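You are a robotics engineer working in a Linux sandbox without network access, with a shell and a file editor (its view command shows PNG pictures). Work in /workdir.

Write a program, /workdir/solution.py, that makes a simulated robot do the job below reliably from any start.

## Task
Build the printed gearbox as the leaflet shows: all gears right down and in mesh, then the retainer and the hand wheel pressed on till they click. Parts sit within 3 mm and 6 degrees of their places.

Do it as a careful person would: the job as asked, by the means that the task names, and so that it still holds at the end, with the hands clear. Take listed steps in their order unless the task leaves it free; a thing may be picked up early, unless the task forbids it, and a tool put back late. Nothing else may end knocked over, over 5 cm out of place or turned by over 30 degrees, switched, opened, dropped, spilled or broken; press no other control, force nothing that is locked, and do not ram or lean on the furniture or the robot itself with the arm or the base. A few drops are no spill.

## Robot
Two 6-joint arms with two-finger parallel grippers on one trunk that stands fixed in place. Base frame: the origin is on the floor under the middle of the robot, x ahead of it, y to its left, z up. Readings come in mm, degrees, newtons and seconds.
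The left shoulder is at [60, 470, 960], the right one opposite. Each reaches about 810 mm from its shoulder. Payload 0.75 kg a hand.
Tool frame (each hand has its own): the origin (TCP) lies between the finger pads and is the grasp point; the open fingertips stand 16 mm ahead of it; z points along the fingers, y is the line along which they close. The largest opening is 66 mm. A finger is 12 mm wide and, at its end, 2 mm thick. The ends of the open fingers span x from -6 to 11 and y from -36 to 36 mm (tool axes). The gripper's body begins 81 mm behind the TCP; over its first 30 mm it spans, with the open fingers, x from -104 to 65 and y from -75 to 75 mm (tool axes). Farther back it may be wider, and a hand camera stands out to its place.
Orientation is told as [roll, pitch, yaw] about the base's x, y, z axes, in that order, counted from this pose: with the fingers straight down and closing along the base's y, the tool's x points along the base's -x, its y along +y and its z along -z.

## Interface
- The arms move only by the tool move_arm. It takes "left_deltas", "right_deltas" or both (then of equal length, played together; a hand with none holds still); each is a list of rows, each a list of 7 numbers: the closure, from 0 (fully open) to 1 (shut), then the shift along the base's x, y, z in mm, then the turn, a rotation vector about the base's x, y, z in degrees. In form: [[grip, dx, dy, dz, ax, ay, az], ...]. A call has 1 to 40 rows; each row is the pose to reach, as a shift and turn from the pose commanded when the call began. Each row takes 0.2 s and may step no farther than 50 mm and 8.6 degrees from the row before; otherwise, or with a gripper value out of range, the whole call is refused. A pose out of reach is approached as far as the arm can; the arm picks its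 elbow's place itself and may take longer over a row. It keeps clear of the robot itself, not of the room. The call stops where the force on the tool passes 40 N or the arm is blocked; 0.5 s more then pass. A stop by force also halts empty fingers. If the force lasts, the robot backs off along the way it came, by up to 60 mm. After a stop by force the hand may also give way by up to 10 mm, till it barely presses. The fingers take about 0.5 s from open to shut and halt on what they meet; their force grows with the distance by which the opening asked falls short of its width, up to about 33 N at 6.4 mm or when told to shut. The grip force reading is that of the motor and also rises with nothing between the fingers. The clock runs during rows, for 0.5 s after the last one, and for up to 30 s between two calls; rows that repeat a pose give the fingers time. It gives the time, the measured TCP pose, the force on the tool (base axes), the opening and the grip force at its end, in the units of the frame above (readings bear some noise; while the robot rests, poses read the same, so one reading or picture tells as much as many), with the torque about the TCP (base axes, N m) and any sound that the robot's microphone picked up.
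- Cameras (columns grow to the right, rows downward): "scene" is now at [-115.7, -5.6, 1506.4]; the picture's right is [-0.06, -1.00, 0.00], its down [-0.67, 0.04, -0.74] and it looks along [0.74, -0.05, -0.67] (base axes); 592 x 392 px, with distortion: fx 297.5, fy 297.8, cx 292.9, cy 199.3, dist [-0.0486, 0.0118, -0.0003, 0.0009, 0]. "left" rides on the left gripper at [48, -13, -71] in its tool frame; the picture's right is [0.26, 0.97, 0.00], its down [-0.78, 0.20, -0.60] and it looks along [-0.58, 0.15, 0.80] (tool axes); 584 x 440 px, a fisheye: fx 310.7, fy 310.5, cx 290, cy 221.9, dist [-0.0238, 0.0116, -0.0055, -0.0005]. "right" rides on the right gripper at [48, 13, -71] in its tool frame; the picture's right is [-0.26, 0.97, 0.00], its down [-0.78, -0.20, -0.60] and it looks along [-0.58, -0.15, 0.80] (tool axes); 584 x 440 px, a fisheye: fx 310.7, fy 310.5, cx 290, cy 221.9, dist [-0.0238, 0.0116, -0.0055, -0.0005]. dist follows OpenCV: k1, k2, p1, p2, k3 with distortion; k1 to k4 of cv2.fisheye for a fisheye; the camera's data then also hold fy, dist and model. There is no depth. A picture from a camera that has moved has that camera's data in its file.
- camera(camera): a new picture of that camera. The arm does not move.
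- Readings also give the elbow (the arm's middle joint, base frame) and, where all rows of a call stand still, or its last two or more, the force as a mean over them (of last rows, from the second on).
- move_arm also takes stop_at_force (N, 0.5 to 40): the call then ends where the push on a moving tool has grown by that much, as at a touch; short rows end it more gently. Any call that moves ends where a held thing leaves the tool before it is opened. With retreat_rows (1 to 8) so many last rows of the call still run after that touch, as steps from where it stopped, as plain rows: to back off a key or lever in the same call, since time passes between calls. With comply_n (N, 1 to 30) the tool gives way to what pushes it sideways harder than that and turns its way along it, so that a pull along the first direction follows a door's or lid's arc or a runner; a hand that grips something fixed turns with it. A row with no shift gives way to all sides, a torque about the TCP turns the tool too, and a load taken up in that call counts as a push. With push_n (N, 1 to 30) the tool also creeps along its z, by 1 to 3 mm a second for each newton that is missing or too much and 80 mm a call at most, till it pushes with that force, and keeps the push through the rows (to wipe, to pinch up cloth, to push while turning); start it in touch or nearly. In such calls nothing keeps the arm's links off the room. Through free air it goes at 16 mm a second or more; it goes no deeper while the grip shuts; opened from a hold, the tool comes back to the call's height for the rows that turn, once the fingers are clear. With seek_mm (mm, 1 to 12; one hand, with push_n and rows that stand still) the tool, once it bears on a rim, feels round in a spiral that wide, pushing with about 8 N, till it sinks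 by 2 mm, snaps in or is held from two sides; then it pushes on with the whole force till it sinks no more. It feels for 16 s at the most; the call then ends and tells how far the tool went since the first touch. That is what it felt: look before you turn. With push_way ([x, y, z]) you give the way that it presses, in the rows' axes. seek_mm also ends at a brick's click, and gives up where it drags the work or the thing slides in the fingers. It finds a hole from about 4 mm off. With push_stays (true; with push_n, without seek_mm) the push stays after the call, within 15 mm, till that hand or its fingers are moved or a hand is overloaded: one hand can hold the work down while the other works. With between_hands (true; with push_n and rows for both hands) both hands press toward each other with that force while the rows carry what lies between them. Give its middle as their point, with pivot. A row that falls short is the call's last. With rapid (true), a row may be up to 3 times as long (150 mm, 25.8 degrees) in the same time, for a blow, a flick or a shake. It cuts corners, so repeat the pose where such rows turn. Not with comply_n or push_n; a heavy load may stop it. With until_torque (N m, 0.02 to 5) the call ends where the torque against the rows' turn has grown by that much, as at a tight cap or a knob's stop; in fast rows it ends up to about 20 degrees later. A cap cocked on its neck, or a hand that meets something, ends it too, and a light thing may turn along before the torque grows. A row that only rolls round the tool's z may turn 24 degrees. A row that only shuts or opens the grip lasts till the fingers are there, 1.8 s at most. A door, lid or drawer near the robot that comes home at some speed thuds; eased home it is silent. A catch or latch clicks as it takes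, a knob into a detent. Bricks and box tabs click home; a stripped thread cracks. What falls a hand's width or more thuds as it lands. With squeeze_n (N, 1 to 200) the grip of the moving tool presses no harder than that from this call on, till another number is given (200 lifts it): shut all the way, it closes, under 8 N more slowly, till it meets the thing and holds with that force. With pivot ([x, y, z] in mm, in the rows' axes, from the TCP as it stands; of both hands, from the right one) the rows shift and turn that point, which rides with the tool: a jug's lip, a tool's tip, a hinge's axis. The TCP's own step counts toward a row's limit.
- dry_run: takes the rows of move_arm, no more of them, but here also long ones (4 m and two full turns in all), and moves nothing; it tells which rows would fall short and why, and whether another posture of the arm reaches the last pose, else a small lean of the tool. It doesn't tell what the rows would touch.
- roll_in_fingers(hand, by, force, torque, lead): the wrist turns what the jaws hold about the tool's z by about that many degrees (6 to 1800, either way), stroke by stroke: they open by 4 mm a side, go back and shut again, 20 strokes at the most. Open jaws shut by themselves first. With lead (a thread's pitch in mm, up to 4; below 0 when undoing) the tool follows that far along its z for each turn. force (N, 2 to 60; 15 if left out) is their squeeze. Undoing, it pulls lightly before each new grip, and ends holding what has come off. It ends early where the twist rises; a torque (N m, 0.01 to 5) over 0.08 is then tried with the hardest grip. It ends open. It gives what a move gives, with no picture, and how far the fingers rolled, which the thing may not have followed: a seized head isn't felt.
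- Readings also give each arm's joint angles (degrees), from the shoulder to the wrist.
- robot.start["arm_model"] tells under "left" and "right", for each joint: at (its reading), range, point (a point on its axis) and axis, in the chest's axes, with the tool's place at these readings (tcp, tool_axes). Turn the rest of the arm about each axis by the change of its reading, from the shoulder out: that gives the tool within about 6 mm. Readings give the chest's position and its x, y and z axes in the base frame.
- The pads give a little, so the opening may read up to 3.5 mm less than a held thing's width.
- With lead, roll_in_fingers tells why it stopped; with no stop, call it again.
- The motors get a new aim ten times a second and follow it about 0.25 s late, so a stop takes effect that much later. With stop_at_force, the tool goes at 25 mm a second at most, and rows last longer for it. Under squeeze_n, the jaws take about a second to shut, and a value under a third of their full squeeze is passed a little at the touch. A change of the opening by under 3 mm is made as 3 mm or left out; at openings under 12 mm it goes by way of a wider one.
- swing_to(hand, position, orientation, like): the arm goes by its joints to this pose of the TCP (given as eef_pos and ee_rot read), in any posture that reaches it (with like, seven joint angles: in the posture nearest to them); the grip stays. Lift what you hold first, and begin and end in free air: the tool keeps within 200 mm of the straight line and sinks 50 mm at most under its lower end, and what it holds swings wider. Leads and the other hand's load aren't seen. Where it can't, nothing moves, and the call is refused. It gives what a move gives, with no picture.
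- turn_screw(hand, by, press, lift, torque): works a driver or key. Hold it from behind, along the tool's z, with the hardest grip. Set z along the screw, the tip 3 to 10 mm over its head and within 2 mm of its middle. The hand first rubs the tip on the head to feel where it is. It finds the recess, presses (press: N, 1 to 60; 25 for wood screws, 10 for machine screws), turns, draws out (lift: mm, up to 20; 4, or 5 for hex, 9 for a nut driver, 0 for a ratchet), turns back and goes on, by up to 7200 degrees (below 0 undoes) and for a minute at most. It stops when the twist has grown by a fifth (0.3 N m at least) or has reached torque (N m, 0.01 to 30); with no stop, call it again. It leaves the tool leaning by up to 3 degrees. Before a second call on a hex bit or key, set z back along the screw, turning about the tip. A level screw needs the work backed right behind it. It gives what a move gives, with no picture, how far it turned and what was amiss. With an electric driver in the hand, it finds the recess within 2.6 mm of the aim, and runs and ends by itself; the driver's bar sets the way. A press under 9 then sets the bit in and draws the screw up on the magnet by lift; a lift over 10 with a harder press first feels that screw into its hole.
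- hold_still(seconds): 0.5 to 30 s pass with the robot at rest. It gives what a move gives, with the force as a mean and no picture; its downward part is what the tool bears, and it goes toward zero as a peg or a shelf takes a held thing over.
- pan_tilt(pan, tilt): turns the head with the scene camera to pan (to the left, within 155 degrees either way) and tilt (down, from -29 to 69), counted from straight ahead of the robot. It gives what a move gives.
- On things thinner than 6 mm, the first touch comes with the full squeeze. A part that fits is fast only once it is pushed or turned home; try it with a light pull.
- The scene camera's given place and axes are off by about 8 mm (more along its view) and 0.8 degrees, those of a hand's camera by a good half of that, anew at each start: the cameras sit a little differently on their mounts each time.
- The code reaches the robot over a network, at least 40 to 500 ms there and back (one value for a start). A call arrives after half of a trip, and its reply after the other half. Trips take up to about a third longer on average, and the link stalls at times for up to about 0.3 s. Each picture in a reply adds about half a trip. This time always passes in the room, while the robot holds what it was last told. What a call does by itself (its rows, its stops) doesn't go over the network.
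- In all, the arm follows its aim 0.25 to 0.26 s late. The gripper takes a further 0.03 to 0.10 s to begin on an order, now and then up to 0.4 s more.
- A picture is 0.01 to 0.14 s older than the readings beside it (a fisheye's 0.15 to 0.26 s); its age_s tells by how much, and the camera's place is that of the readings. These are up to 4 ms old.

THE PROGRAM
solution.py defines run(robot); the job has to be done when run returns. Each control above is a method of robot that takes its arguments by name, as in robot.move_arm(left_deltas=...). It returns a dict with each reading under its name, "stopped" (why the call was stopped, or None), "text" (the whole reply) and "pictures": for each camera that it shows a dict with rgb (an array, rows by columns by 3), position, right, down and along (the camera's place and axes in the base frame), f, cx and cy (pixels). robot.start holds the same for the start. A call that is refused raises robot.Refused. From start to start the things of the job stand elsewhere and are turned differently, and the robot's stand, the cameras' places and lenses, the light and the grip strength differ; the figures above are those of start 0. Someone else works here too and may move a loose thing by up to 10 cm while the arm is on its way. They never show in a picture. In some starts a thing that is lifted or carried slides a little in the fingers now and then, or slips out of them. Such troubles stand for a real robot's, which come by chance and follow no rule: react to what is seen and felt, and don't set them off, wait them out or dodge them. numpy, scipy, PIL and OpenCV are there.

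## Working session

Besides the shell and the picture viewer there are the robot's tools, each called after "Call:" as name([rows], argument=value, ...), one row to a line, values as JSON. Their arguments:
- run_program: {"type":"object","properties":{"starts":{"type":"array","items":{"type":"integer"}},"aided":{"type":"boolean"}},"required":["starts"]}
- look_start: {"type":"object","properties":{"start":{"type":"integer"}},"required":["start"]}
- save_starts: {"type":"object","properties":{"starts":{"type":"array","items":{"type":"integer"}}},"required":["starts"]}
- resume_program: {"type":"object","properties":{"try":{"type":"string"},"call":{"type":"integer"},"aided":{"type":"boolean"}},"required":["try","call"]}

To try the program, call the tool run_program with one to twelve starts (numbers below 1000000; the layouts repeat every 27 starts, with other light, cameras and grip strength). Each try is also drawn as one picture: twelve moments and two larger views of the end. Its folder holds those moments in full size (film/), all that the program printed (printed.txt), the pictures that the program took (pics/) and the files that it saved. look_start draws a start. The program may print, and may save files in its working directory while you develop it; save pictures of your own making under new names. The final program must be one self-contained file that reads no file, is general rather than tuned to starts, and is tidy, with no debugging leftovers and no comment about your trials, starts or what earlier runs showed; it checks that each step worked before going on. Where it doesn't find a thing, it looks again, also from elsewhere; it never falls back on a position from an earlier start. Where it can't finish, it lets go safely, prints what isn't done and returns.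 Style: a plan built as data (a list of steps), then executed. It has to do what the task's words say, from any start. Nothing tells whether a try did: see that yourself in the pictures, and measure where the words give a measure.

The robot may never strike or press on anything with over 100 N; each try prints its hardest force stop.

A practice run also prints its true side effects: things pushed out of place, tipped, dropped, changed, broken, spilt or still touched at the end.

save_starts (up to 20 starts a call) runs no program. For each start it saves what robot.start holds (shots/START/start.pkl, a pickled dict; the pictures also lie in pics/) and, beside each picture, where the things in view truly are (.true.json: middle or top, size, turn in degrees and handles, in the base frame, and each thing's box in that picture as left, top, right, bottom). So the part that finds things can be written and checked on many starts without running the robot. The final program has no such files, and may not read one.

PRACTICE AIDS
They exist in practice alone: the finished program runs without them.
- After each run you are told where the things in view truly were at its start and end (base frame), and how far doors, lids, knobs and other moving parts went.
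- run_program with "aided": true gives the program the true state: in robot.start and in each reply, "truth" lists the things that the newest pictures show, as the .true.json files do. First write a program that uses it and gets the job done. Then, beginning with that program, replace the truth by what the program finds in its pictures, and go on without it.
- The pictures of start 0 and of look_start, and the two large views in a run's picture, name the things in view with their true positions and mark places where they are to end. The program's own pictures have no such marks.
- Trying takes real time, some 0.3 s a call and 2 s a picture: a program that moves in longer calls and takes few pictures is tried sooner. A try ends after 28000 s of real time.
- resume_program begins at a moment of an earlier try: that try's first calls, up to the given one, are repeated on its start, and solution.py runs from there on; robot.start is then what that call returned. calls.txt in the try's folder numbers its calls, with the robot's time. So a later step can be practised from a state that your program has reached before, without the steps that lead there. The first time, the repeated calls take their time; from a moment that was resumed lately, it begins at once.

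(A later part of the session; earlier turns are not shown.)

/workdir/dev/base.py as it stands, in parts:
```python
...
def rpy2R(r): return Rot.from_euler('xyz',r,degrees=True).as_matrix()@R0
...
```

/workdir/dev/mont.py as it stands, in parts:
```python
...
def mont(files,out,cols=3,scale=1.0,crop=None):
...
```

View /workdir/v/a.png

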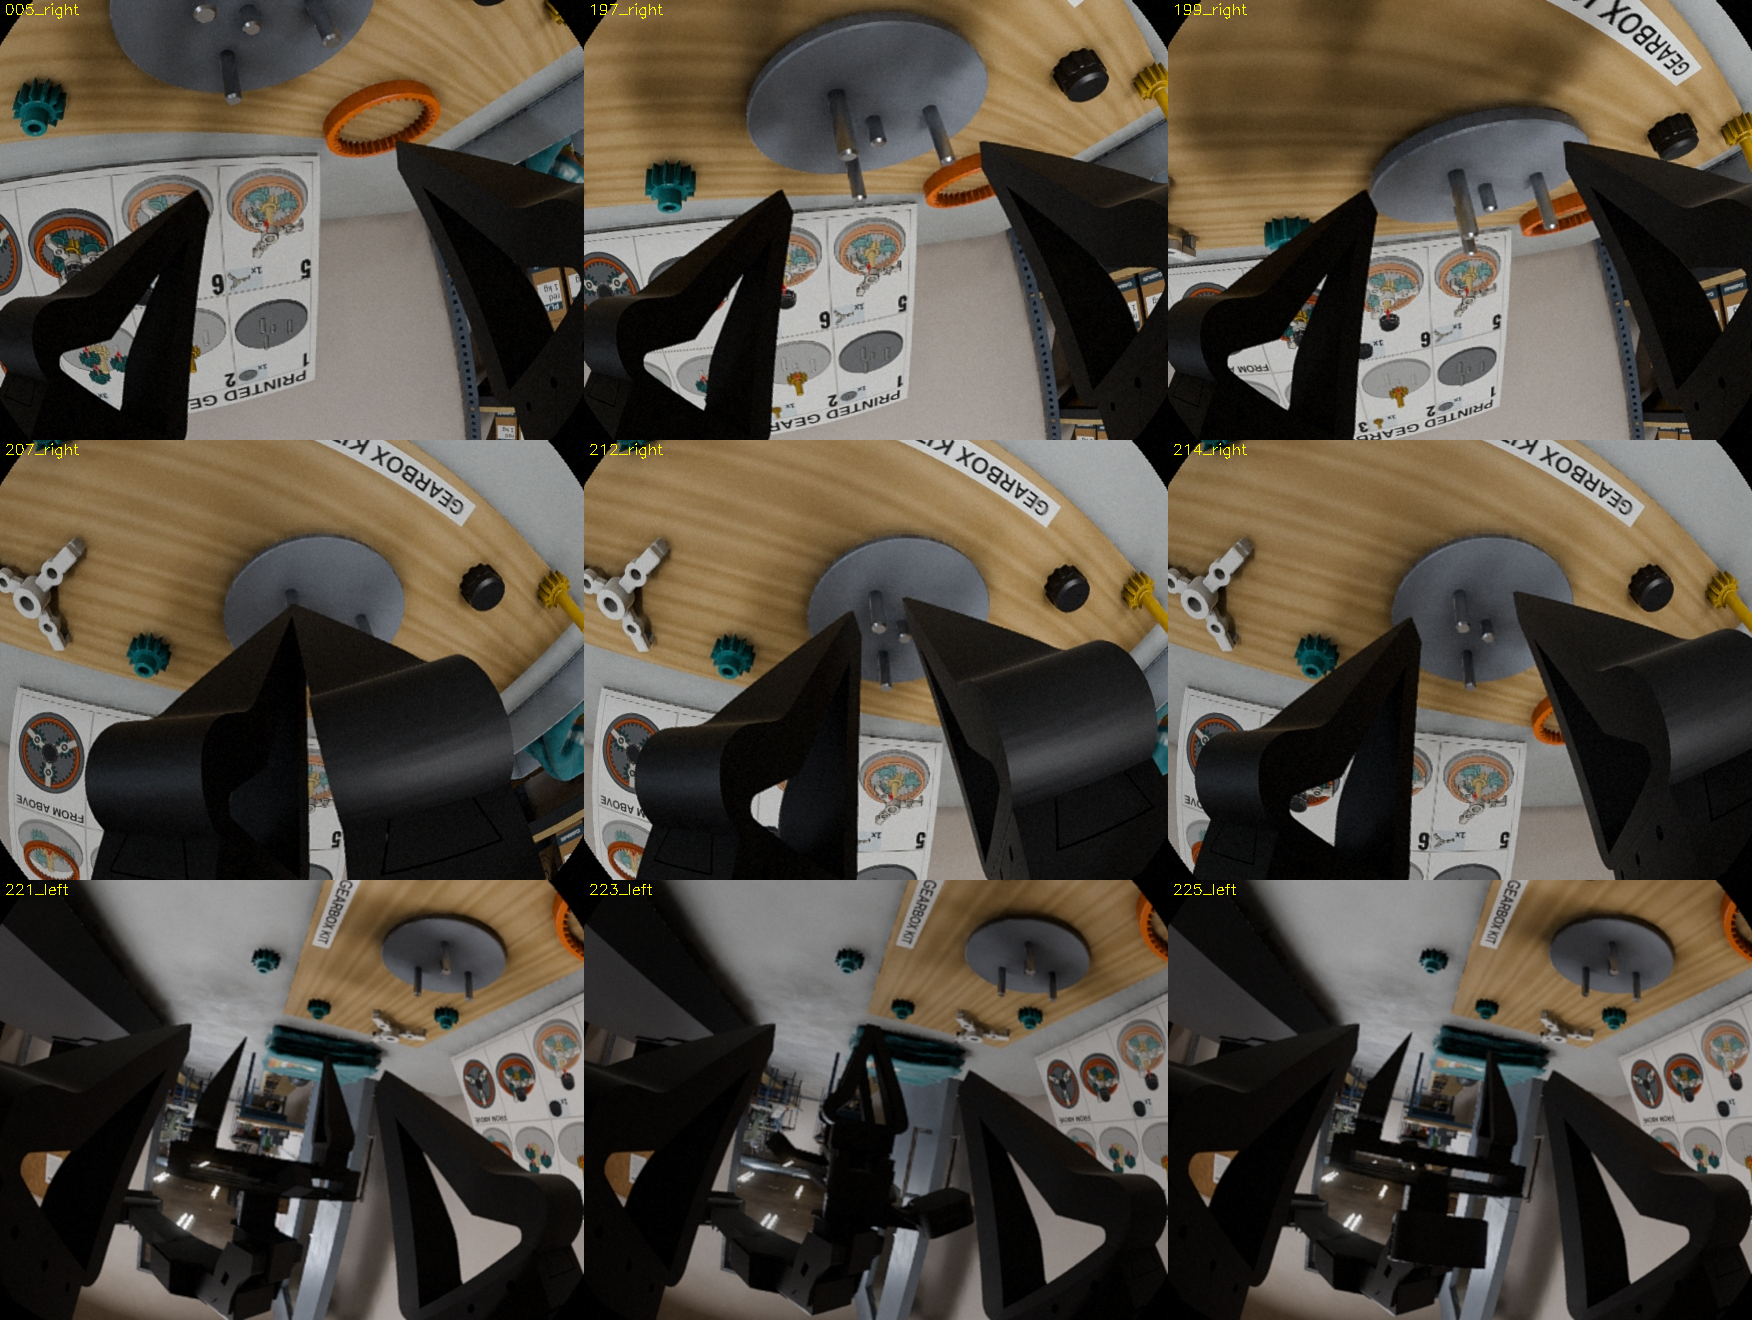

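View /workdir/v/b.png

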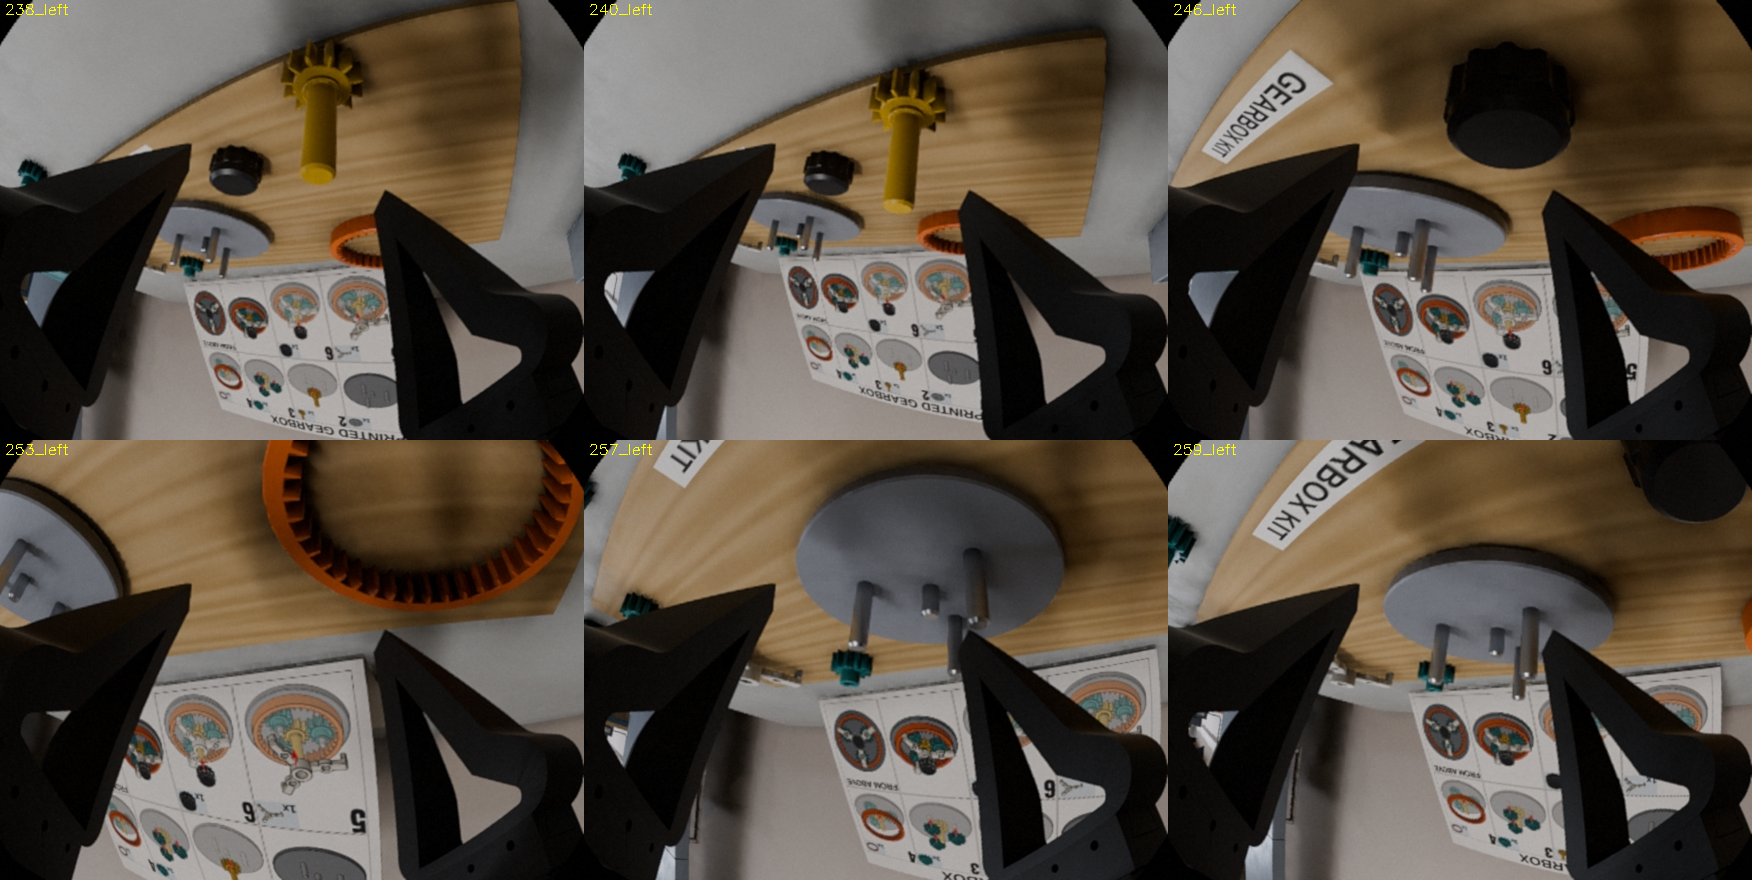

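```bash
cd /workdir; cat > dev/zoom.py <<'EOF'
import cv2, numpy as np
def zoom(f,box,s=4,gamma=1.0,grid=20):
    im=cv2.imread(f) if isinstance(f,str) else f
    x0,y0,x1,y1=box
    c=im[y0:y1,x0:x1].astype(np.float32)/255
    c=(np.clip(c,0,1)**gamma*255).astype(np.uint8)
    c=cv2.resize(c,None,fx=s,fy=s,interpolation=cv2.INTER_CUBIC)
    if grid:
        for x in range((x0//grid+1)*grid,x1,grid):
            X=int((x-x0+.5)*s); cv2.line(c,(X,0),(X,8),(0,255,255),1); cv2.putText(c,str(x),(X-10,20),0,0.35,(0,255,255),1)
            for y in range((y0//grid+1)*grid,y1,grid): cv2.circle(c,(X,int((y-y0+.5)*s)),1,(0,0,255),-1)
        for y in range((y0//grid+1)*grid,y1,grid):
            Y=int((y-y0+.5)*s); cv2.line(c,(0,Y),(8,Y),(0,255,255),1); cv2.putText(c,str(y),(10,Y+4),0,0.35,(0,255,255),1)
    return c
EOF
cd runs/005_start0/pics; python3 - <<'EOF'
import sys; sys.path.insert(0,'/workdir/dev')
from zoom import *; from mont import mont
mont([zoom(f+'.png',(0,120,584,440),1.6,0.45) for f in ['217_right','214_right','212_right','207_right']],'/workdir/v/a.png',2)
mont([zoom(f+'.png',(130,130,420,400),3,0.45) for f in ['223_left','225_left']],'/workdir/v/b.png',2)
EOF
```

```text
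(no output)
```

View /workdir/v/a.png

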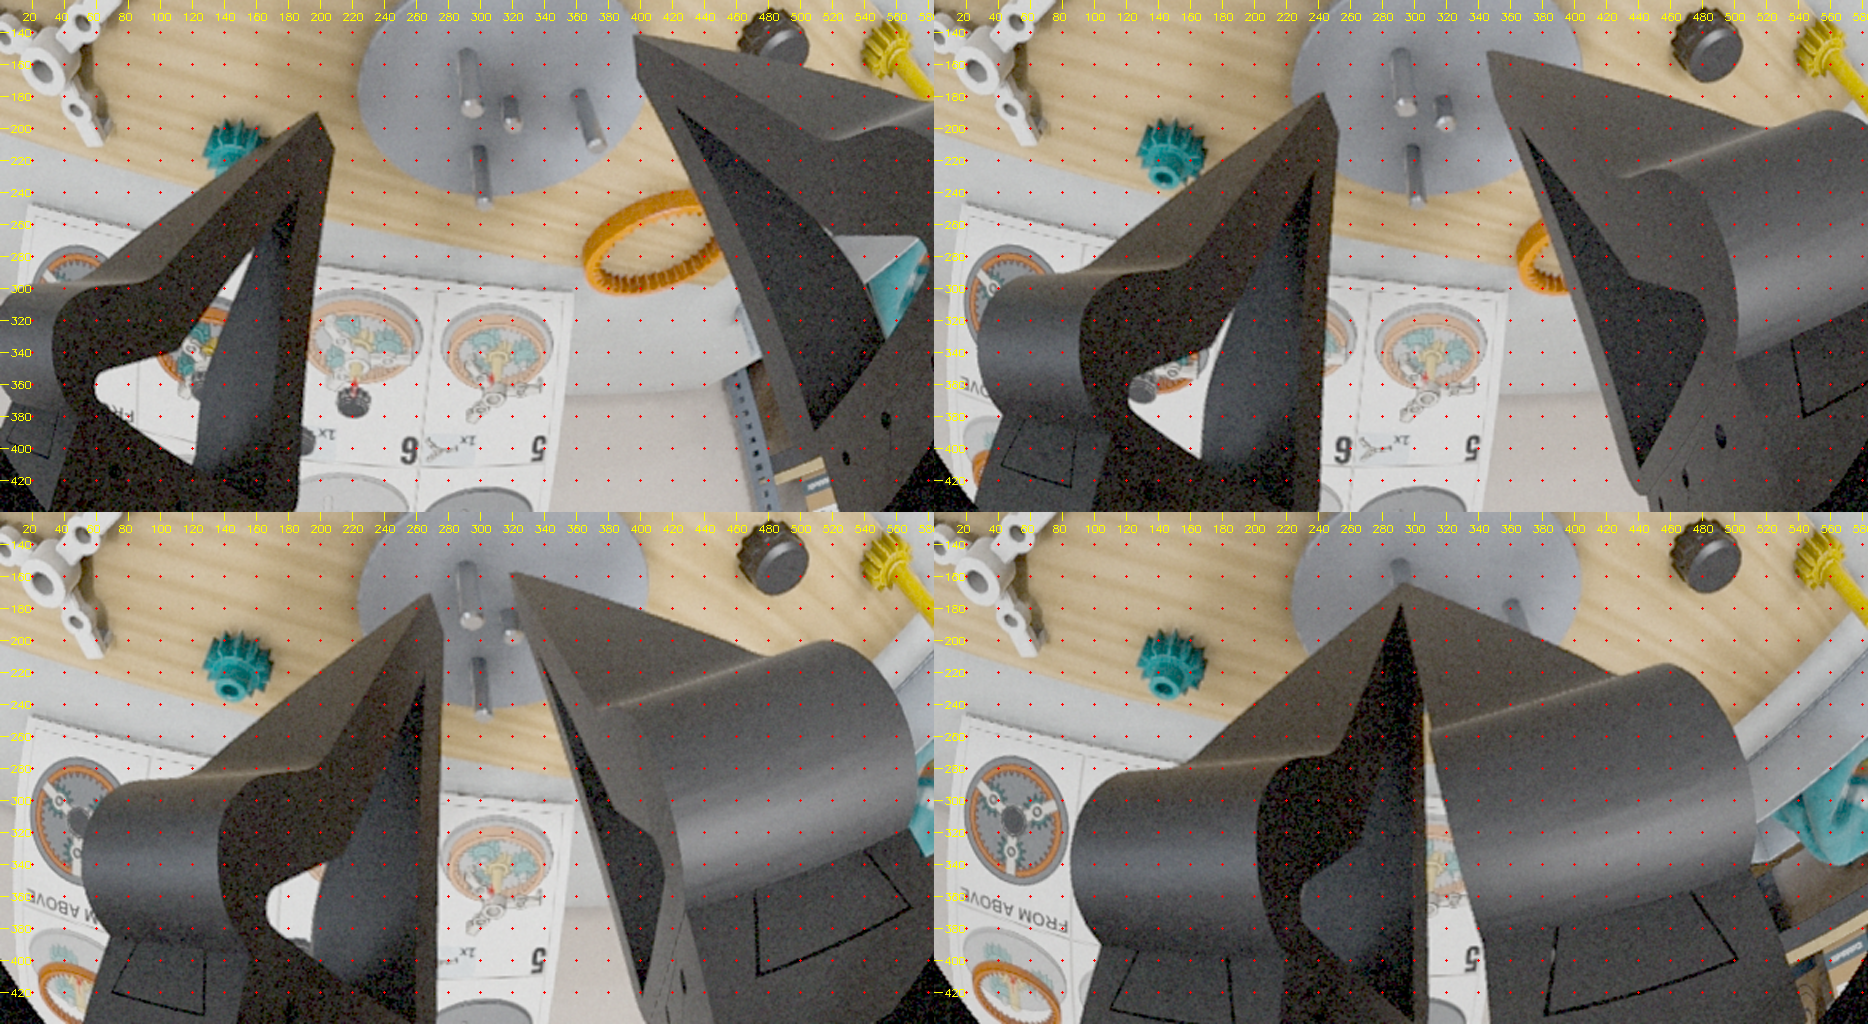

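View /workdir/v/b.png

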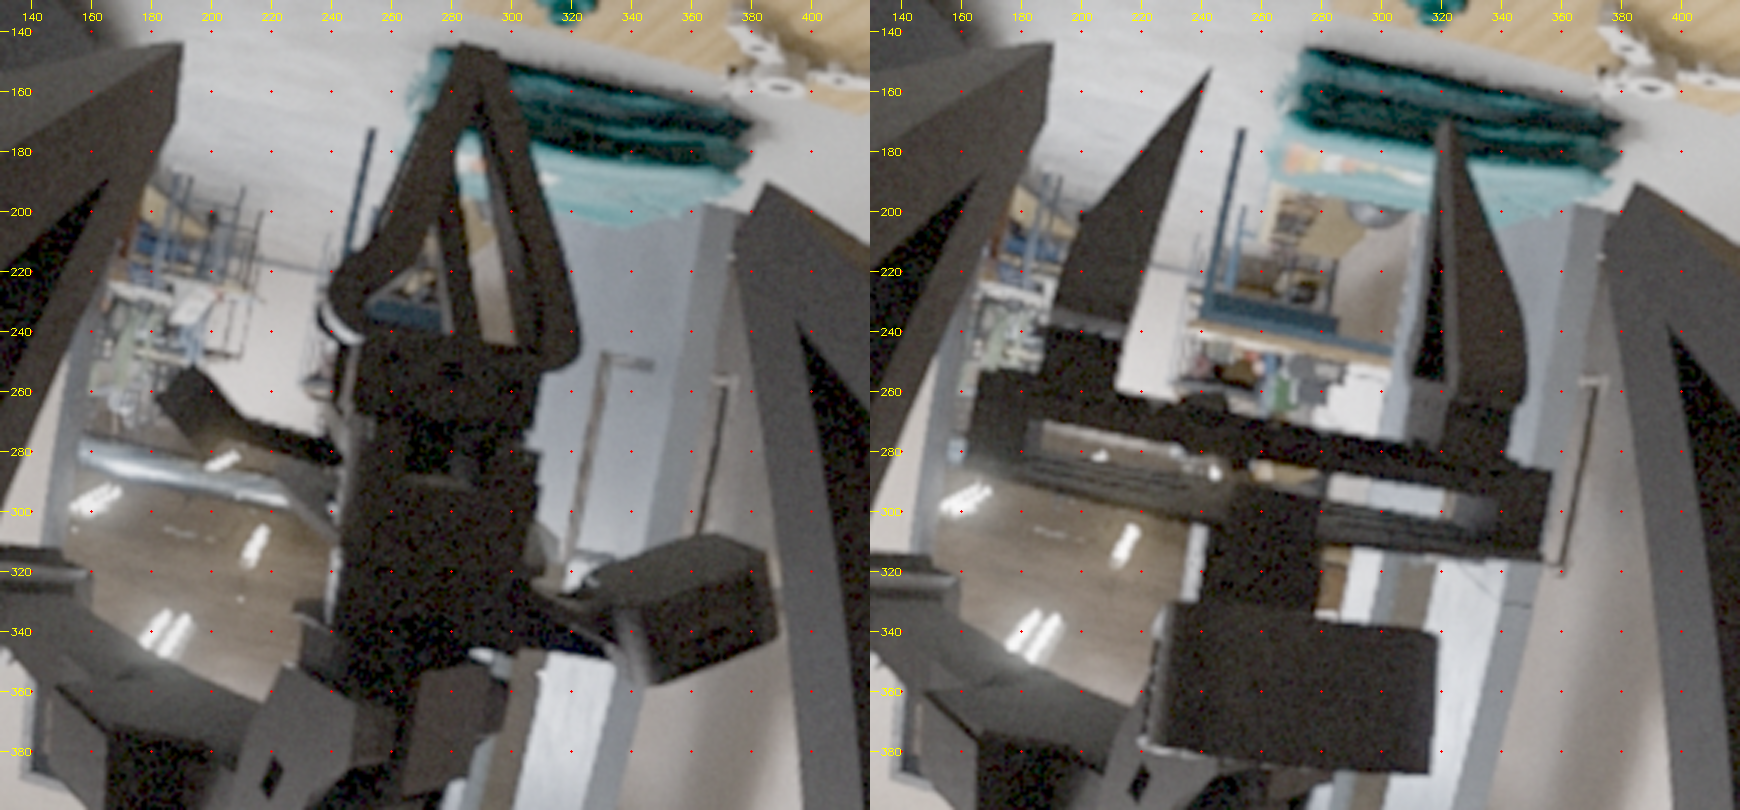

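```bash
cd /workdir; cat > dev/cam.py <<'EOF'
import numpy as np, json, cv2
class Cam:
    def __init__(s,d):
        s.f=np.array([d['f'],d.get('fy',d['f'])]); s.c=np.array([d['cx'],d['cy']]); s.k=np.array(d['dist']); s.fish=d['model']=='fisheye'
        s.p=np.array(d['position'],float); R=np.array([d['right'],d['down'],d['along']],float).T
        u,_,v=np.linalg.svd(R); s.R=u@v
    def pix(s,X):
        X=np.atleast_2d(X)
        if s.fish:
            r=np.hypot(X[:,0],X[:,1])+1e-9; t=np.arctan2(r,X[:,2]); t2=t*t
            d=t*(1+t2*(s.k[0]+t2*(s.k[1]+t2*(s.k[2]+t2*s.k[3]))))
            return X[:,:2]*(d/r)[:,None]*s.f+s.c
    def ray(s,uv):
        m=(np.atleast_2d(uv)-s.c)/s.f; d=np.hypot(*m.T)+1e-9; t=d.copy()
        for _ in range(8):
            t2=t*t; t=d/(1+t2*(s.k[0]+t2*(s.k[1]+t2*(s.k[2]+t2*s.k[3]))))
        return np.c_[m*(np.sin(t)/d)[:,None],np.cos(t)]
EOF
python3 - <<'EOF'
import sys,pickle; sys.path.insert(0,'/workdir/dev')
from cam import *; from base import *
np.set_printoptions(suppress=True,linewidth=200,precision=4)
LOG,MOV=pickle.load(open('runs/005_start0/log.pkl','rb'))
for i in (0,1,6,12,17,20,25):
    n,side,o,last=LOG[i]; c=Cam(o['pictures'][side]); R=rpy2R(last[side+'_ee_rot']); p=np.array(last[side+'_eef_pos'])
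    print(side,R.T@(c.p-p),(R.T@c.R).T.ravel())
for s in (1,2,3):
    st=pickle.load(open(f'shots/{s}/start.pkl','rb'))
    for side in ('left','right'):
        c=Cam(st['pictures'][side]); R=rpy2R(st[side+'_ee_rot']); p=np.array(st[side+'_eef_pos'])
        print(s,side,R.T@(c.p-p),(R.T@c.R).T.ravel(),c.f,c.c,c.k)
n,side,o,last=LOG[12]; c=Cam(o['pictures'][side]); R=rpy2R(last[side+'_ee_rot']); p=np.array(last[side+'_eef_pos'])
cp=R.T@(c.p-p); cR=R.T@c.R
def tri(obs,sg):
    A=np.zeros((3,3)); b=np.zeros(3); L=[]
    for op,uv in obs:
        d=cR@c.ray(uv)[0]; o=cp-np.array([0,sg*op/2,0]); M=np.eye(3)-np.outer(d,d); A+=M; b+=M@o; L.append((M,o))
    X=np.linalg.solve(A,b); return X.round(1),[round(float(np.linalg.norm(M@(X-o))),2) for M,o in L]
print('tipA-',tri([(66,(198,190)),(33,(243.5,177.5)),(16.1,(268,170.5))],-1))
print('tipB-',tri([(66,(208.5,212)),(33,(253,201)),(16.1,(277,195))],-1))
print('tipA+',tri([(66,(396,141.5)),(33,(346,151)),(16.1,(319,157))],1))
print('hole apex+',tri([(66,(423,187)),(33,(366,198)),(16.1,(339,215))],1))
print('kink in-',tri([(66,(98,293)),(33,(156,286)),(16.1,(198,279))],-1))
print('kink out-',tri([(66,(30,295)),(33,(91,289)),(16.1,(120,286))],-1))
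print('kink out+',tri([(33,(518,201)),(16.1,(461,210))],1))
def onplane(uv,y):
    d=cR@c.ray(uv)[0]; return (cp+d*(y-cp[1])/d[1]).round(1)
for uv in [(198,190),(208.5,212),(160,235),(98,293),(70,298),(45,310),(33,335),(40,365),(58,385),(197,300),(190,380),(186,435)]: print(uv,onplane(uv,-33))
EOF
```

```text
right [ 47.9392  12.5824 -69.7977] [-0.2574  0.9663 -0.0009 -0.7744 -0.2068 -0.598  -0.578  -0.1533  0.8015]
right [ 47.9928  12.7386 -69.8671] [-0.2568  0.9665 -0.0017 -0.7751 -0.207  -0.597  -0.5773 -0.1519  0.8023]
right [ 47.6829  12.6364 -69.8647] [-0.2567  0.9665 -0.0009 -0.7748 -0.2063 -0.5976 -0.5778 -0.1526  0.8018]
right [ 47.5936  12.5228 -69.5673] [-0.2569  0.9664 -0.002  -0.7748 -0.2072 -0.5973 -0.5776 -0.1518  0.8021]
left [ 48.4748 -12.3048 -70.5014] [ 0.2558  0.9667 -0.0009 -0.7765  0.2049 -0.5959 -0.5759  0.1532  0.8031]
left [ 47.9581 -12.1495 -70.3732] [ 0.2557  0.9667 -0.0024 -0.7769  0.204  -0.5957 -0.5754  0.1542  0.8032]
left [ 48.2442 -12.1646 -70.5006] [ 0.2554  0.9668 -0.0018 -0.7768  0.2041 -0.5958 -0.5757  0.1535  0.8031]
1 left [ 47.6578 -12.2337 -69.988 ] [ 0.2562  0.9666  0.0018 -0.7754  0.2066 -0.5968 -0.5772  0.1515  0.8024] [310.7 310.5] [290.  221.9] [-0.0238  0.0116 -0.0055 -0.0005]
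1 right [ 47.5441  13.815  -69.7533] [-0.2552  0.9669  0.0015 -0.7763 -0.204  -0.5964 -0.5764 -0.1534  0.8027] [310.7 310.5] [290.  221.9] [-0.0238  0.0116 -0.0055 -0.0005]
2 left [ 47.4638 -13.2075 -70.1551] [ 0.257   0.9664 -0.0006 -0.7756  0.2059 -0.5967 -0.5766  0.1538  0.8024] [310.7 310.5] [290.  221.9] [-0.0238  0.0116 -0.0055 -0.0005]
2 right [ 47.6629  11.9592 -69.3937] [-0.2548  0.967   0.0007 -0.7759 -0.204  -0.597  -0.5771 -0.1527  0.8023] [310.7 310.5] [290.  221.9] [-0.0238  0.0116 -0.0055 -0.0005]
3 left [ 48.591  -12.7313 -70.3322] [ 0.2557  0.9668  0.0005 -0.7762  0.2056 -0.5961 -0.5764  0.152   0.8029] [310.7 310.5] [290.  221.9] [-0.0238  0.0116 -0.0055 -0.0005]
3 right [ 48.301   12.6196 -70.0143] [-0.2565  0.9665 -0.0008 -0.776  -0.2065 -0.5959 -0.5761 -0.1523  0.803 ] [310.7 310.5] [290.  221.9] [-0.0238  0.0116 -0.0055 -0.0005]
tipA- (array([ 5.8,  2.5, 17.9]), [0.15, 0.08, 0.21])
tipB- (array([-3.2,  2.9, 17. ]), [0.1, 0.05, 0.12])
tipA+ (array([ 6.2,  3.1, 18.3]), [0.12, 0.13, 0.08])
hole apex+ (array([-0.4,  4.7, -1.4]), [0.81, 1.08, 1.88])
kink in- (array([ 15.1,  -4.3, -35. ]), [0.17, 0.31, 0.18])
kink out- (array([ 26.3,  -7.3, -45.7]), [0.43, 0.99, 0.72])
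kink out+ (array([ 25.2,  18.8, -43.7]), [0.28, 0.28])
(198, 190) [  3.2 -33.   22.9]
(208.5, 212) [ -6.7 -33.   22.8]
(160, 235) [  9.4 -33.  -10. ]
(98, 293) [ 17.9 -33.  -37.8]
(70, 298) [ 22.8 -33.  -43.5]
(45, 310) [ 26.  -33.  -48.9]
(33, 335) [ 25.8 -33.  -53.8]
(40, 365) [ 22.4 -33.  -57.1]
(58, 385) [ 17.8 -33.  -58. ]
(197, 300) [-14.7 -33.  -12.5]
(190, 380) [-19.9 -33.  -37. ]
(186, 435) [-22.4 -33.  -52.5]
```

```bash
cd /workdir; cat > dev/kin.py <<'EOF'
import numpy as np
from scipy.spatial.transform import Rotation as Rot
def rx(a): c,s=np.cos(a),np.sin(a); return np.array([[1,0,0],[0,c,-s],[0,s,c]])
def ry(a): c,s=np.cos(a),np.sin(a); return np.array([[c,0,s],[0,1,0],[-s,0,c]])
def rz(a): c,s=np.cos(a),np.sin(a); return np.array([[c,-s,0],[s,c,0],[0,0,1]])
L1,L2,L3=np.hypot(300,60),300.,199.7
A1=np.arctan2(60,300)
T=np.array([[0,0,1.],[0,1,0],[-1,0,0]])
def fk(q,sh):
    q=np.radians(q)
    A=rz(q[0])@ry(q[1]); e=sh+A@[60,0,300]
    A=A@ry(q[2]-np.pi/2); w=e+A[:,0]*L2
    A=A@rx(q[3])@ry(q[4])@rx(q[5])
    return w+A[:,0]*L3, A@T
def ik(p,R,sh):
    w=p-L3*R[:,2]-sh; q1=np.arctan2(w[1],w[0]); r=np.hypot(w[0],w[1]); d=np.linalg.norm(w)
    a=np.arccos(np.clip((L1**2+d*d-L2**2)/(2*L1*d),-1,1)); b=np.arccos(np.clip((L1**2+L2**2-d*d)/(2*L1*L2),-1,1))
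    q2=np.arctan2(r,w[2])-a-A1; q3=np.pi-b+A1
    M=(rz(q1)@ry(q2+q3-np.pi/2)).T@R@T.T
    q5=np.arccos(np.clip(M[0,0],-1,1)); q4=np.arctan2(M[1,0],-M[2,0]); q6=np.arctan2(M[0,1],M[0,2])
    return np.degrees([q1,q2,q3,q4,q5,q6])
EOF
python3 - <<'EOF'
import sys,pickle; sys.path.insert(0,'/workdir/dev')
from kin import *; from base import *
np.set_printoptions(suppress=True,linewidth=200,precision=2)
LOG,MOV=pickle.load(open('runs/005_start0/log.pkl','rb'))
prev={}
for i,(tag,side,p,R,o) in enumerate(MOV):
    sh=np.array([60,470 if side=='left' else -470,960.])
    pm=np.array(o[side+'_eef_pos']); Rm=rpy2R(o[side+'_ee_rot'])
    qm=ik(pm,Rm,sh); qc=ik(p,R,sh); qr=np.array(o[side+'_joint angles'])[[0,1,3,4,5,6]]
    assert np.allclose(fk(qm,sh)[0],pm,atol=1e-3) and np.allclose(fk(qm,sh)[1],Rm,atol=1e-6)
    if tag=='' : print(side[0],tag,qr,'ik',qm,'dq',qm-prev.get(side,qm),'d',qc-qm)
    elif tag in('yaw','lean') and i%2==0: print(side[0],tag,'dq',qm-prev.get(side,qm),'d',qc-qm)
    prev[side]=qm
print(MOV[0][4]["left joints allow a turn about the tool's z of"])
import glob
print({(s['pictures'][c]['f'],s['pictures'][c]['cx'],s['pictures'][c]['rgb'].shape,tuple(s['pictures'][c]['dist'])) for s in [pickle.load(open(f,'rb')) for f in glob.glob('shots/*/start.pkl')] for c in ('left','right')})
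EOF
```

```text
l  [ 30.3  -5.4 117.6   8.3  39.4 -14.9] ik [-30.34  -5.51 117.71  -8.29  39.32  14.81] dq [0. 0. 0. 0. 0. 0.] d [-0.26 -0.6   0.27  0.78 -0.61 -0.77]
r  [ 31.1  -3.2 110.7  -1.7  43.3   1.9] ik [ 31.12  -3.32 110.86  -1.75  43.18   1.99] dq [0. 0. 0. 0. 0. 0.] d [-0.16  0.34 -0.48  1.04 -0.59 -0.64]
r  [43.  48.3 62.3 -1.8 29.8  1.7] ik [43.   48.19 62.49 -1.67 29.74  1.61] dq [ 11.89  51.5  -48.37   0.08 -13.45  -0.38] d [-0.1   0.4  -1.52  1.67  0.7  -1.61]
r yaw dq [ 0.01 -0.05 -0.03  0.95 -0.03 -1.05] d [-0.4  -1.02 -0.88  1.71  0.22 -2.  ]
r yaw dq [-0.14 -0.05  0.19  1.14 -0.22 -1.57] d [-0.41 -0.96 -1.11  1.66  0.63 -1.39]
r yaw dq [ 0.01 -0.06  0.12 -0.11 -0.17  0.18] d [-0.34 -0.85 -1.26  1.84  0.8  -2.01]
r yaw dq [-0.29 -0.   -0.06  1.65  0.05 -1.97] d [-0.27 -0.86 -1.12  1.2   0.57 -1.37]
r yaw dq [-0.02 -0.03  0.02 -0.79 -0.03  1.06] d [-0.01 -0.87 -1.05  1.61  0.51 -1.41]
r yaw dq [-0.   -0.05  0.07 -0.09 -0.23  0.78] d [ 0.13 -0.86 -1.02  0.47  0.6  -0.26]
r yaw dq [ 0.28 -0.02 -0.01 -1.18  0.01  1.63] d [-0.02 -0.83 -1.02  1.18  0.57 -1.09]
r yaw dq [ 0.14 -0.04  0.01 -1.05  0.04  1.56] d [ 0.02 -0.79 -1.01  1.36  0.49 -1.39]
r yaw dq [ 0.01 -0.   -0.04 -0.01  0.04  0.01] d [ 0.02 -0.8  -0.98  0.92  0.56 -0.65]
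r yaw dq [ 0.15 -0.03  0.02 -1.03 -0.04  1.4 ] d [-0.03 -0.77 -0.96  1.37  0.57 -1.1 ]
r yaw dq [-0.02 -0.01 -0.01 -0.03  0.13  0.55] d [ 0.02 -0.71 -1.06  0.95  0.61 -0.88]
r yaw dq [ 0.11  0.02 -0.06 -1.08  0.04  1.48] d [-0.06 -0.64 -1.03  2.02  0.29 -1.8 ]
r yaw dq [ 0.01  0.03 -0.09  0.05  0.06 -0.19] d [-0.3  -0.71 -0.79  2.53  0.01 -2.55]
r yaw dq [-0.01 -0.02  0.03  0.01 -0.   -0.01] d [-0.42 -0.65 -0.95  2.16  0.18 -2.31]
r yaw dq [-0.08 -0.07  0.15  0.6  -0.31 -1.05] d [-0.47 -0.63 -0.96  2.45  0.41 -2.43]
r yaw dq [-0.2  -0.04  0.17  0.91 -0.36 -1.49] d [-0.38 -0.64 -1.    1.84  0.63 -1.74]
r lean dq [ 0.01 -0.06  0.68  0.1  -1.22 -0.29] d [-0.39 -1.01 -0.72  1.75  0.22 -1.45]
r lean dq [ 0.02 -0.05  0.52 -0.88 -0.74  1.12] d [-0.39 -1.32 -0.68  2.67  0.26 -2.61]
r lean dq [-0.01 -0.01  0.81  0.29 -1.2  -0.1 ] d [-0.38 -1.63 -0.54  2.43  0.15 -2.57]
r lean dq [ 0.02 -0.18  0.49  0.33 -0.61 -0.36] d [-0.38 -1.58 -0.86  2.13  0.42 -2.11]
r lean dq [-0.07 -0.02 -0.07  0.37  0.08 -0.39] d [-0.29 -1.27 -1.55  1.56  1.21 -1.34]
r lean dq [-0.03 -0.01 -0.32  0.15  0.53 -0.31] d [-0.29 -0.85 -1.45  1.98  0.9  -1.62]
r lean dq [-0.05  0.08 -1.58  0.24  1.8  -0.19] d [-0.28 -0.51 -0.8   1.36  0.1  -1.26]
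r lean dq [-0.01 -0.   -0.36  0.05  0.56 -0.07] d [-0.25 -0.03 -1.78  1.83  1.29 -1.72]
r lean dq [ 0.01  0.07 -0.64 -0.04  1.07 -0.05] d [-0.28  0.31 -1.51  1.47  0.69 -1.47]
r lean dq [-0.01  0.06 -0.4   0.05  0.94 -0.06] d [-0.26  0.38 -1.61  1.3   0.62 -1.37]
r lean dq [ 0.01  0.06 -0.35 -0.08  0.89  0.14] d [-0.26  0.42 -1.67  1.33  0.64 -1.45]
r lean dq [ 0.02  0.42 -1.08 -0.13  1.46  0.1 ] d [-0.28  0.49 -1.87  1.46  0.96 -1.55]
r lean dq [-0.02  0.03  0.48  0.29 -0.91 -0.07] d [-0.24 -0.1  -0.83  1.54  0.22 -1.52]
r lean dq [-0.04  0.02  0.55  0.12 -0.87 -0.2 ] d [-0.23 -0.56 -0.76  1.51  0.41 -1.43]
r lean dq [-0.05  0.07  0.44  0.65 -0.82 -0.5 ] d [-0.25 -1.04 -0.48  1.15  0.11 -1.25]
r lean dq [-0.02  0.07  0.73  0.52 -1.11 -0.29] d [-0.24 -1.41 -0.72  1.29  0.32 -1.3 ]
r  [43.1 43.5 78.6 -2.  19.8  1.9] ik [43.12 43.42 78.8  -2.13 19.59  2.02] dq [ -0.02  -6.58  17.12  -0.84 -10.53   0.71] d [-0.4  -1.46 -0.76  2.46  0.41 -2.46]
r  [42.9 42.1 88.1 -2.7 11.6  2.6] ik [42.9  42.02 88.22 -2.48 11.57  2.42] dq [-0.22 -1.4   9.41 -0.35 -8.02  0.41] d [-0.31 -1.37 -0.67  3.46  0.23 -3.62]
r  [42.9 51.4 47.7 -0.7 71.1 -0.1] ik [42.94 51.2  47.94 -0.69 70.95 -0.03] dq [  0.05   9.18 -40.27   1.79  59.38  -2.45] d [-0.3   0.74 -2.04  0.74  1.19 -0.24]
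l  [ 27.8  20.6 100.   61.1  51.8 -99.3] ik [-27.82  20.46 100.04 -61.1   51.78  99.25] dq [  2.52  25.97 -17.67 -52.81  12.46  84.45] d [-0.22 -0.11  0.06 -0.11 -1.28  0.28]
r  [42.9 51.6 47.4 -0.6 71.4 -0.1] ik [42.89 51.51 47.63 -0.58 71.26 -0.12] dq [-0.05  0.31 -0.31  0.11  0.31 -0.09] d [-0.25  0.44 -1.73  0.63  0.89 -0.15]
r  [42.9 51.6 47.6 -0.6 71.2 -0.1] ik [42.88 51.48 47.83 -0.58 71.08 -0.12] dq [-0.01 -0.02  0.2   0.   -0.18 -0.01] d [-0.24  0.46 -1.93  0.63  1.07 -0.15]
r  [42.9 51.7 47.5 -0.6 71.2 -0.1] ik [42.91 51.55 47.71 -0.69 71.14 -0.06] dq [ 0.03  0.07 -0.13 -0.11  0.06  0.06] d [-0.27  0.4  -1.8   0.74  1.01 -0.21]
r  [42.9 51.7 47.6 -0.6 71.2 -0.1] ik [42.91 51.52 47.81 -0.69 71.07 -0.06] dq [-0.   -0.03  0.1  -0.   -0.07  0.  ] d [-0.27  0.43 -1.9   0.74  1.08 -0.21]
r  [ 49.1  52.5  38.6  -0.3  91.5 138.9] ik [ 49.14  52.38  38.81  -0.31  91.45 138.97] dq [  6.23   0.86  -9.     0.38  20.38 139.03] d [ 0.14 -2.75  3.27  0.31 -3.16  0.32]
r  [49.5 51.7 41.5 -1.  89.2 49.6] ik [49.53 51.63 41.72 -1.01 89.08 49.65] dq [  0.39  -0.75   2.9   -0.7   -2.37 -89.32] d [-0.24 -2.    0.37  1.01 -0.79 -0.36]
r  [ 49.3  50.6  43.2  -0.1  87.7 -40.7] ik [ 49.31  50.53  43.33  -0.02  87.71 -40.68] dq [ -0.22  -1.1    1.61   0.99  -1.37 -90.33] d [-0.02 -0.9  -1.24  0.02  0.59 -0.03]
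r  [ 34.4  -5.6 117.9  -4.4  38.8   7.1] ik [ 34.47  -5.68 117.97  -4.45  38.71   7.21] dq [-14.84 -56.21  74.64  -4.43 -48.99  47.89] d [-0.62 -0.58  0.18  1.34 -0.5  -1.42]
l  [ 27.8  20.8  99.8  61.3  51.7 -99.4] ik [-27.77  20.74  99.93 -61.35  51.7   99.43] dq [ 0.05  0.28 -0.11 -0.25 -0.08  0.18] d [-0.27 -0.4   0.18  0.14 -1.2   0.1 ]
l  [ 27.8  20.8  99.7  61.1  52.  -99.1] ik [-27.76  20.77  99.85 -61.14  51.96  99.15] dq [ 0.01  0.03 -0.07  0.21  0.26 -0.28] d [-0.28 -0.42  0.25 -0.07 -1.46  0.39]
l  [ 27.7  20.9  99.7  61.   52.  -99.1] ik [-27.75  20.79  99.83 -61.13  51.94  99.21] dq [ 0.01  0.02 -0.03  0.01 -0.01  0.06] d [-0.29 -0.44  0.28 -0.07 -1.45  0.33]
l  [38.3 31.3 83.5  0.7 65.5 -2.1] ik [-38.27  31.16  83.61  -0.77  65.35   2.05] dq [-10.52  10.37 -16.21  60.37  13.41 -97.16] d [-0.41  0.5  -0.83  0.77  0.2  -0.73]
l  [ 38.2  22.7 112.5   5.7  16.2  -7.3] ik [-38.2   22.62 112.59  -5.6   16.2    7.14] dq [  0.07  -8.54  28.98  -4.84 -49.15   5.09] d [-0.13 -0.98 -0.12  2.56 -0.27 -2.77]
l  [ 38.   20.  121.9  33.    3.6 -34.9] ik [-37.98  19.94 121.96 -33.19   3.64  35.12] dq [  0.22  -2.68   9.37 -27.59 -12.56  27.98] d [   0.27   -1.55   11.52 -141.23   13.28  141.17]
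l  [42.2 47.9 58.4  0.1 62.6  2.1] ik [-42.19  47.79  58.61  -0.09  62.5   -2.1 ] dq [ -4.21  27.85 -63.35  33.1   58.86 -37.22] d [ -0.48  -9.86  21.74   1.46 -20.74  -1.42]
l  [42.2 46.  73.1 -0.3 41.4  2.4] ik [-42.19  45.91  73.17   0.3   41.41  -2.48] dq [ -0.01  -1.88  14.57   0.39 -21.08  -0.37] d [ -0.65  -8.28  18.02   3.62 -20.15  -3.64]
l  [42.5 42.2 88.4 -3.3 15.1  5.1] ik [-42.45  42.12  88.51   3.19  15.    -5.02] dq [ -0.26  -3.79  15.33   2.89 -26.41  -2.54] d [  -0.68   -4.54   13.97  152.98   -9.53 -153.45]
l  [42.5 35.5 88.2 -3.  22.3  4.9] ik [-42.55  35.37  88.35   2.98  22.22  -4.87] dq [-0.1  -6.75 -0.16 -0.21  7.22  0.15] d [ -0.58  -5.89  14.08  32.27 -18.39 -32.53]
l  [31.4 68.7 15.5  0.9 76.9 -0.2] ik [-31.39  68.18  16.53  -0.89  76.38   0.12] dq [ 11.15  32.82 -71.82  -3.88  54.16   4.99] d [  1.79 -14.86  31.69   0.69 -22.93   0.36]
l  [31.5 51.7 61.7  0.9 39.4 -0.8] ik [-31.46  51.58  61.92  -0.98  39.31   0.79] dq [ -0.07 -16.61  45.39  -0.08 -37.08   0.67] d [  1.8   -5.65  11.5    0.53 -13.64  -0.11]
l  [45.8 62.3 33.   0.4 50.9  0. ] ik [-45.83  62.24  33.07  -0.41  50.79  -0.02] dq [-14.37  10.66 -28.85   0.57  11.48  -0.81] d [  1.69  -9.46  21.75   0.58 -18.39  -0.24]
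l  [45.8 52.6 60.3  0.4 34.2  0. ] ik [-45.84  52.48  60.46  -0.29  34.16  -0.12] dq [ -0.    -9.76  27.39   0.12 -16.63  -0.11] d [  1.76  -5.98  13.04   0.43 -14.16  -0.07]
l  [45.8 45.3 79.1  0.4 18.4 -0.4] ik [-45.74  45.18  79.33  -0.57  18.19   0.51] dq [  0.1   -7.31  18.88  -0.28 -15.97   0.64] d [  1.73  -4.01  10.07   0.65 -13.76  -0.6 ]
l  [ 40.4  13.6 102.3   8.2  26.3 -11.6] ik [-40.42  13.55 102.4   -8.04  26.32  11.38] dq [  5.32 -31.63  23.07  -7.47   8.13  10.87] d [  2.84  -4.34   9.57 -10.13 -11.62  10.78]
[160.0, -190.0]
{(310.7, 290.0, (440, 584, 3), (np.float64(-0.0238), np.float64(0.0116), np.float64(-0.0055), np.float64(-0.0005)))}
```

```bash
cd /workdir/runs; python3 - <<'EOF'
import sys; sys.path.insert(0,'/workdir/dev')
from zoom import *; from mont import mont
a='004_start0/pics/'; b='005_start0/pics/'
mont([zoom(a+'061_right.png',(255,160,375,280),5,0.7),zoom(a+'056_right.png',(235,100,355,220),5,0.7),zoom(b+'238_left.png',(245,30,405,190),3.75,0.7),
 zoom(b+'246_left.png',(265,25,425,185),3.75,0.4),zoom(b+'257_left.png',(255,100,415,260),3.75,0.7),zoom(b+'253_left.png',(255,0,455,200),3,0.7),
 zoom(a+'066_right.png',(140,15,400,275),2.3,0.9),zoom(a+'056_right.png',(255,245,415,405),3.75,0.7),zoom(b+'207_right.png',(0,90,120,210),5,0.7)],'/workdir/v/a.png',3)
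EOF
```

```text
(no output)
```

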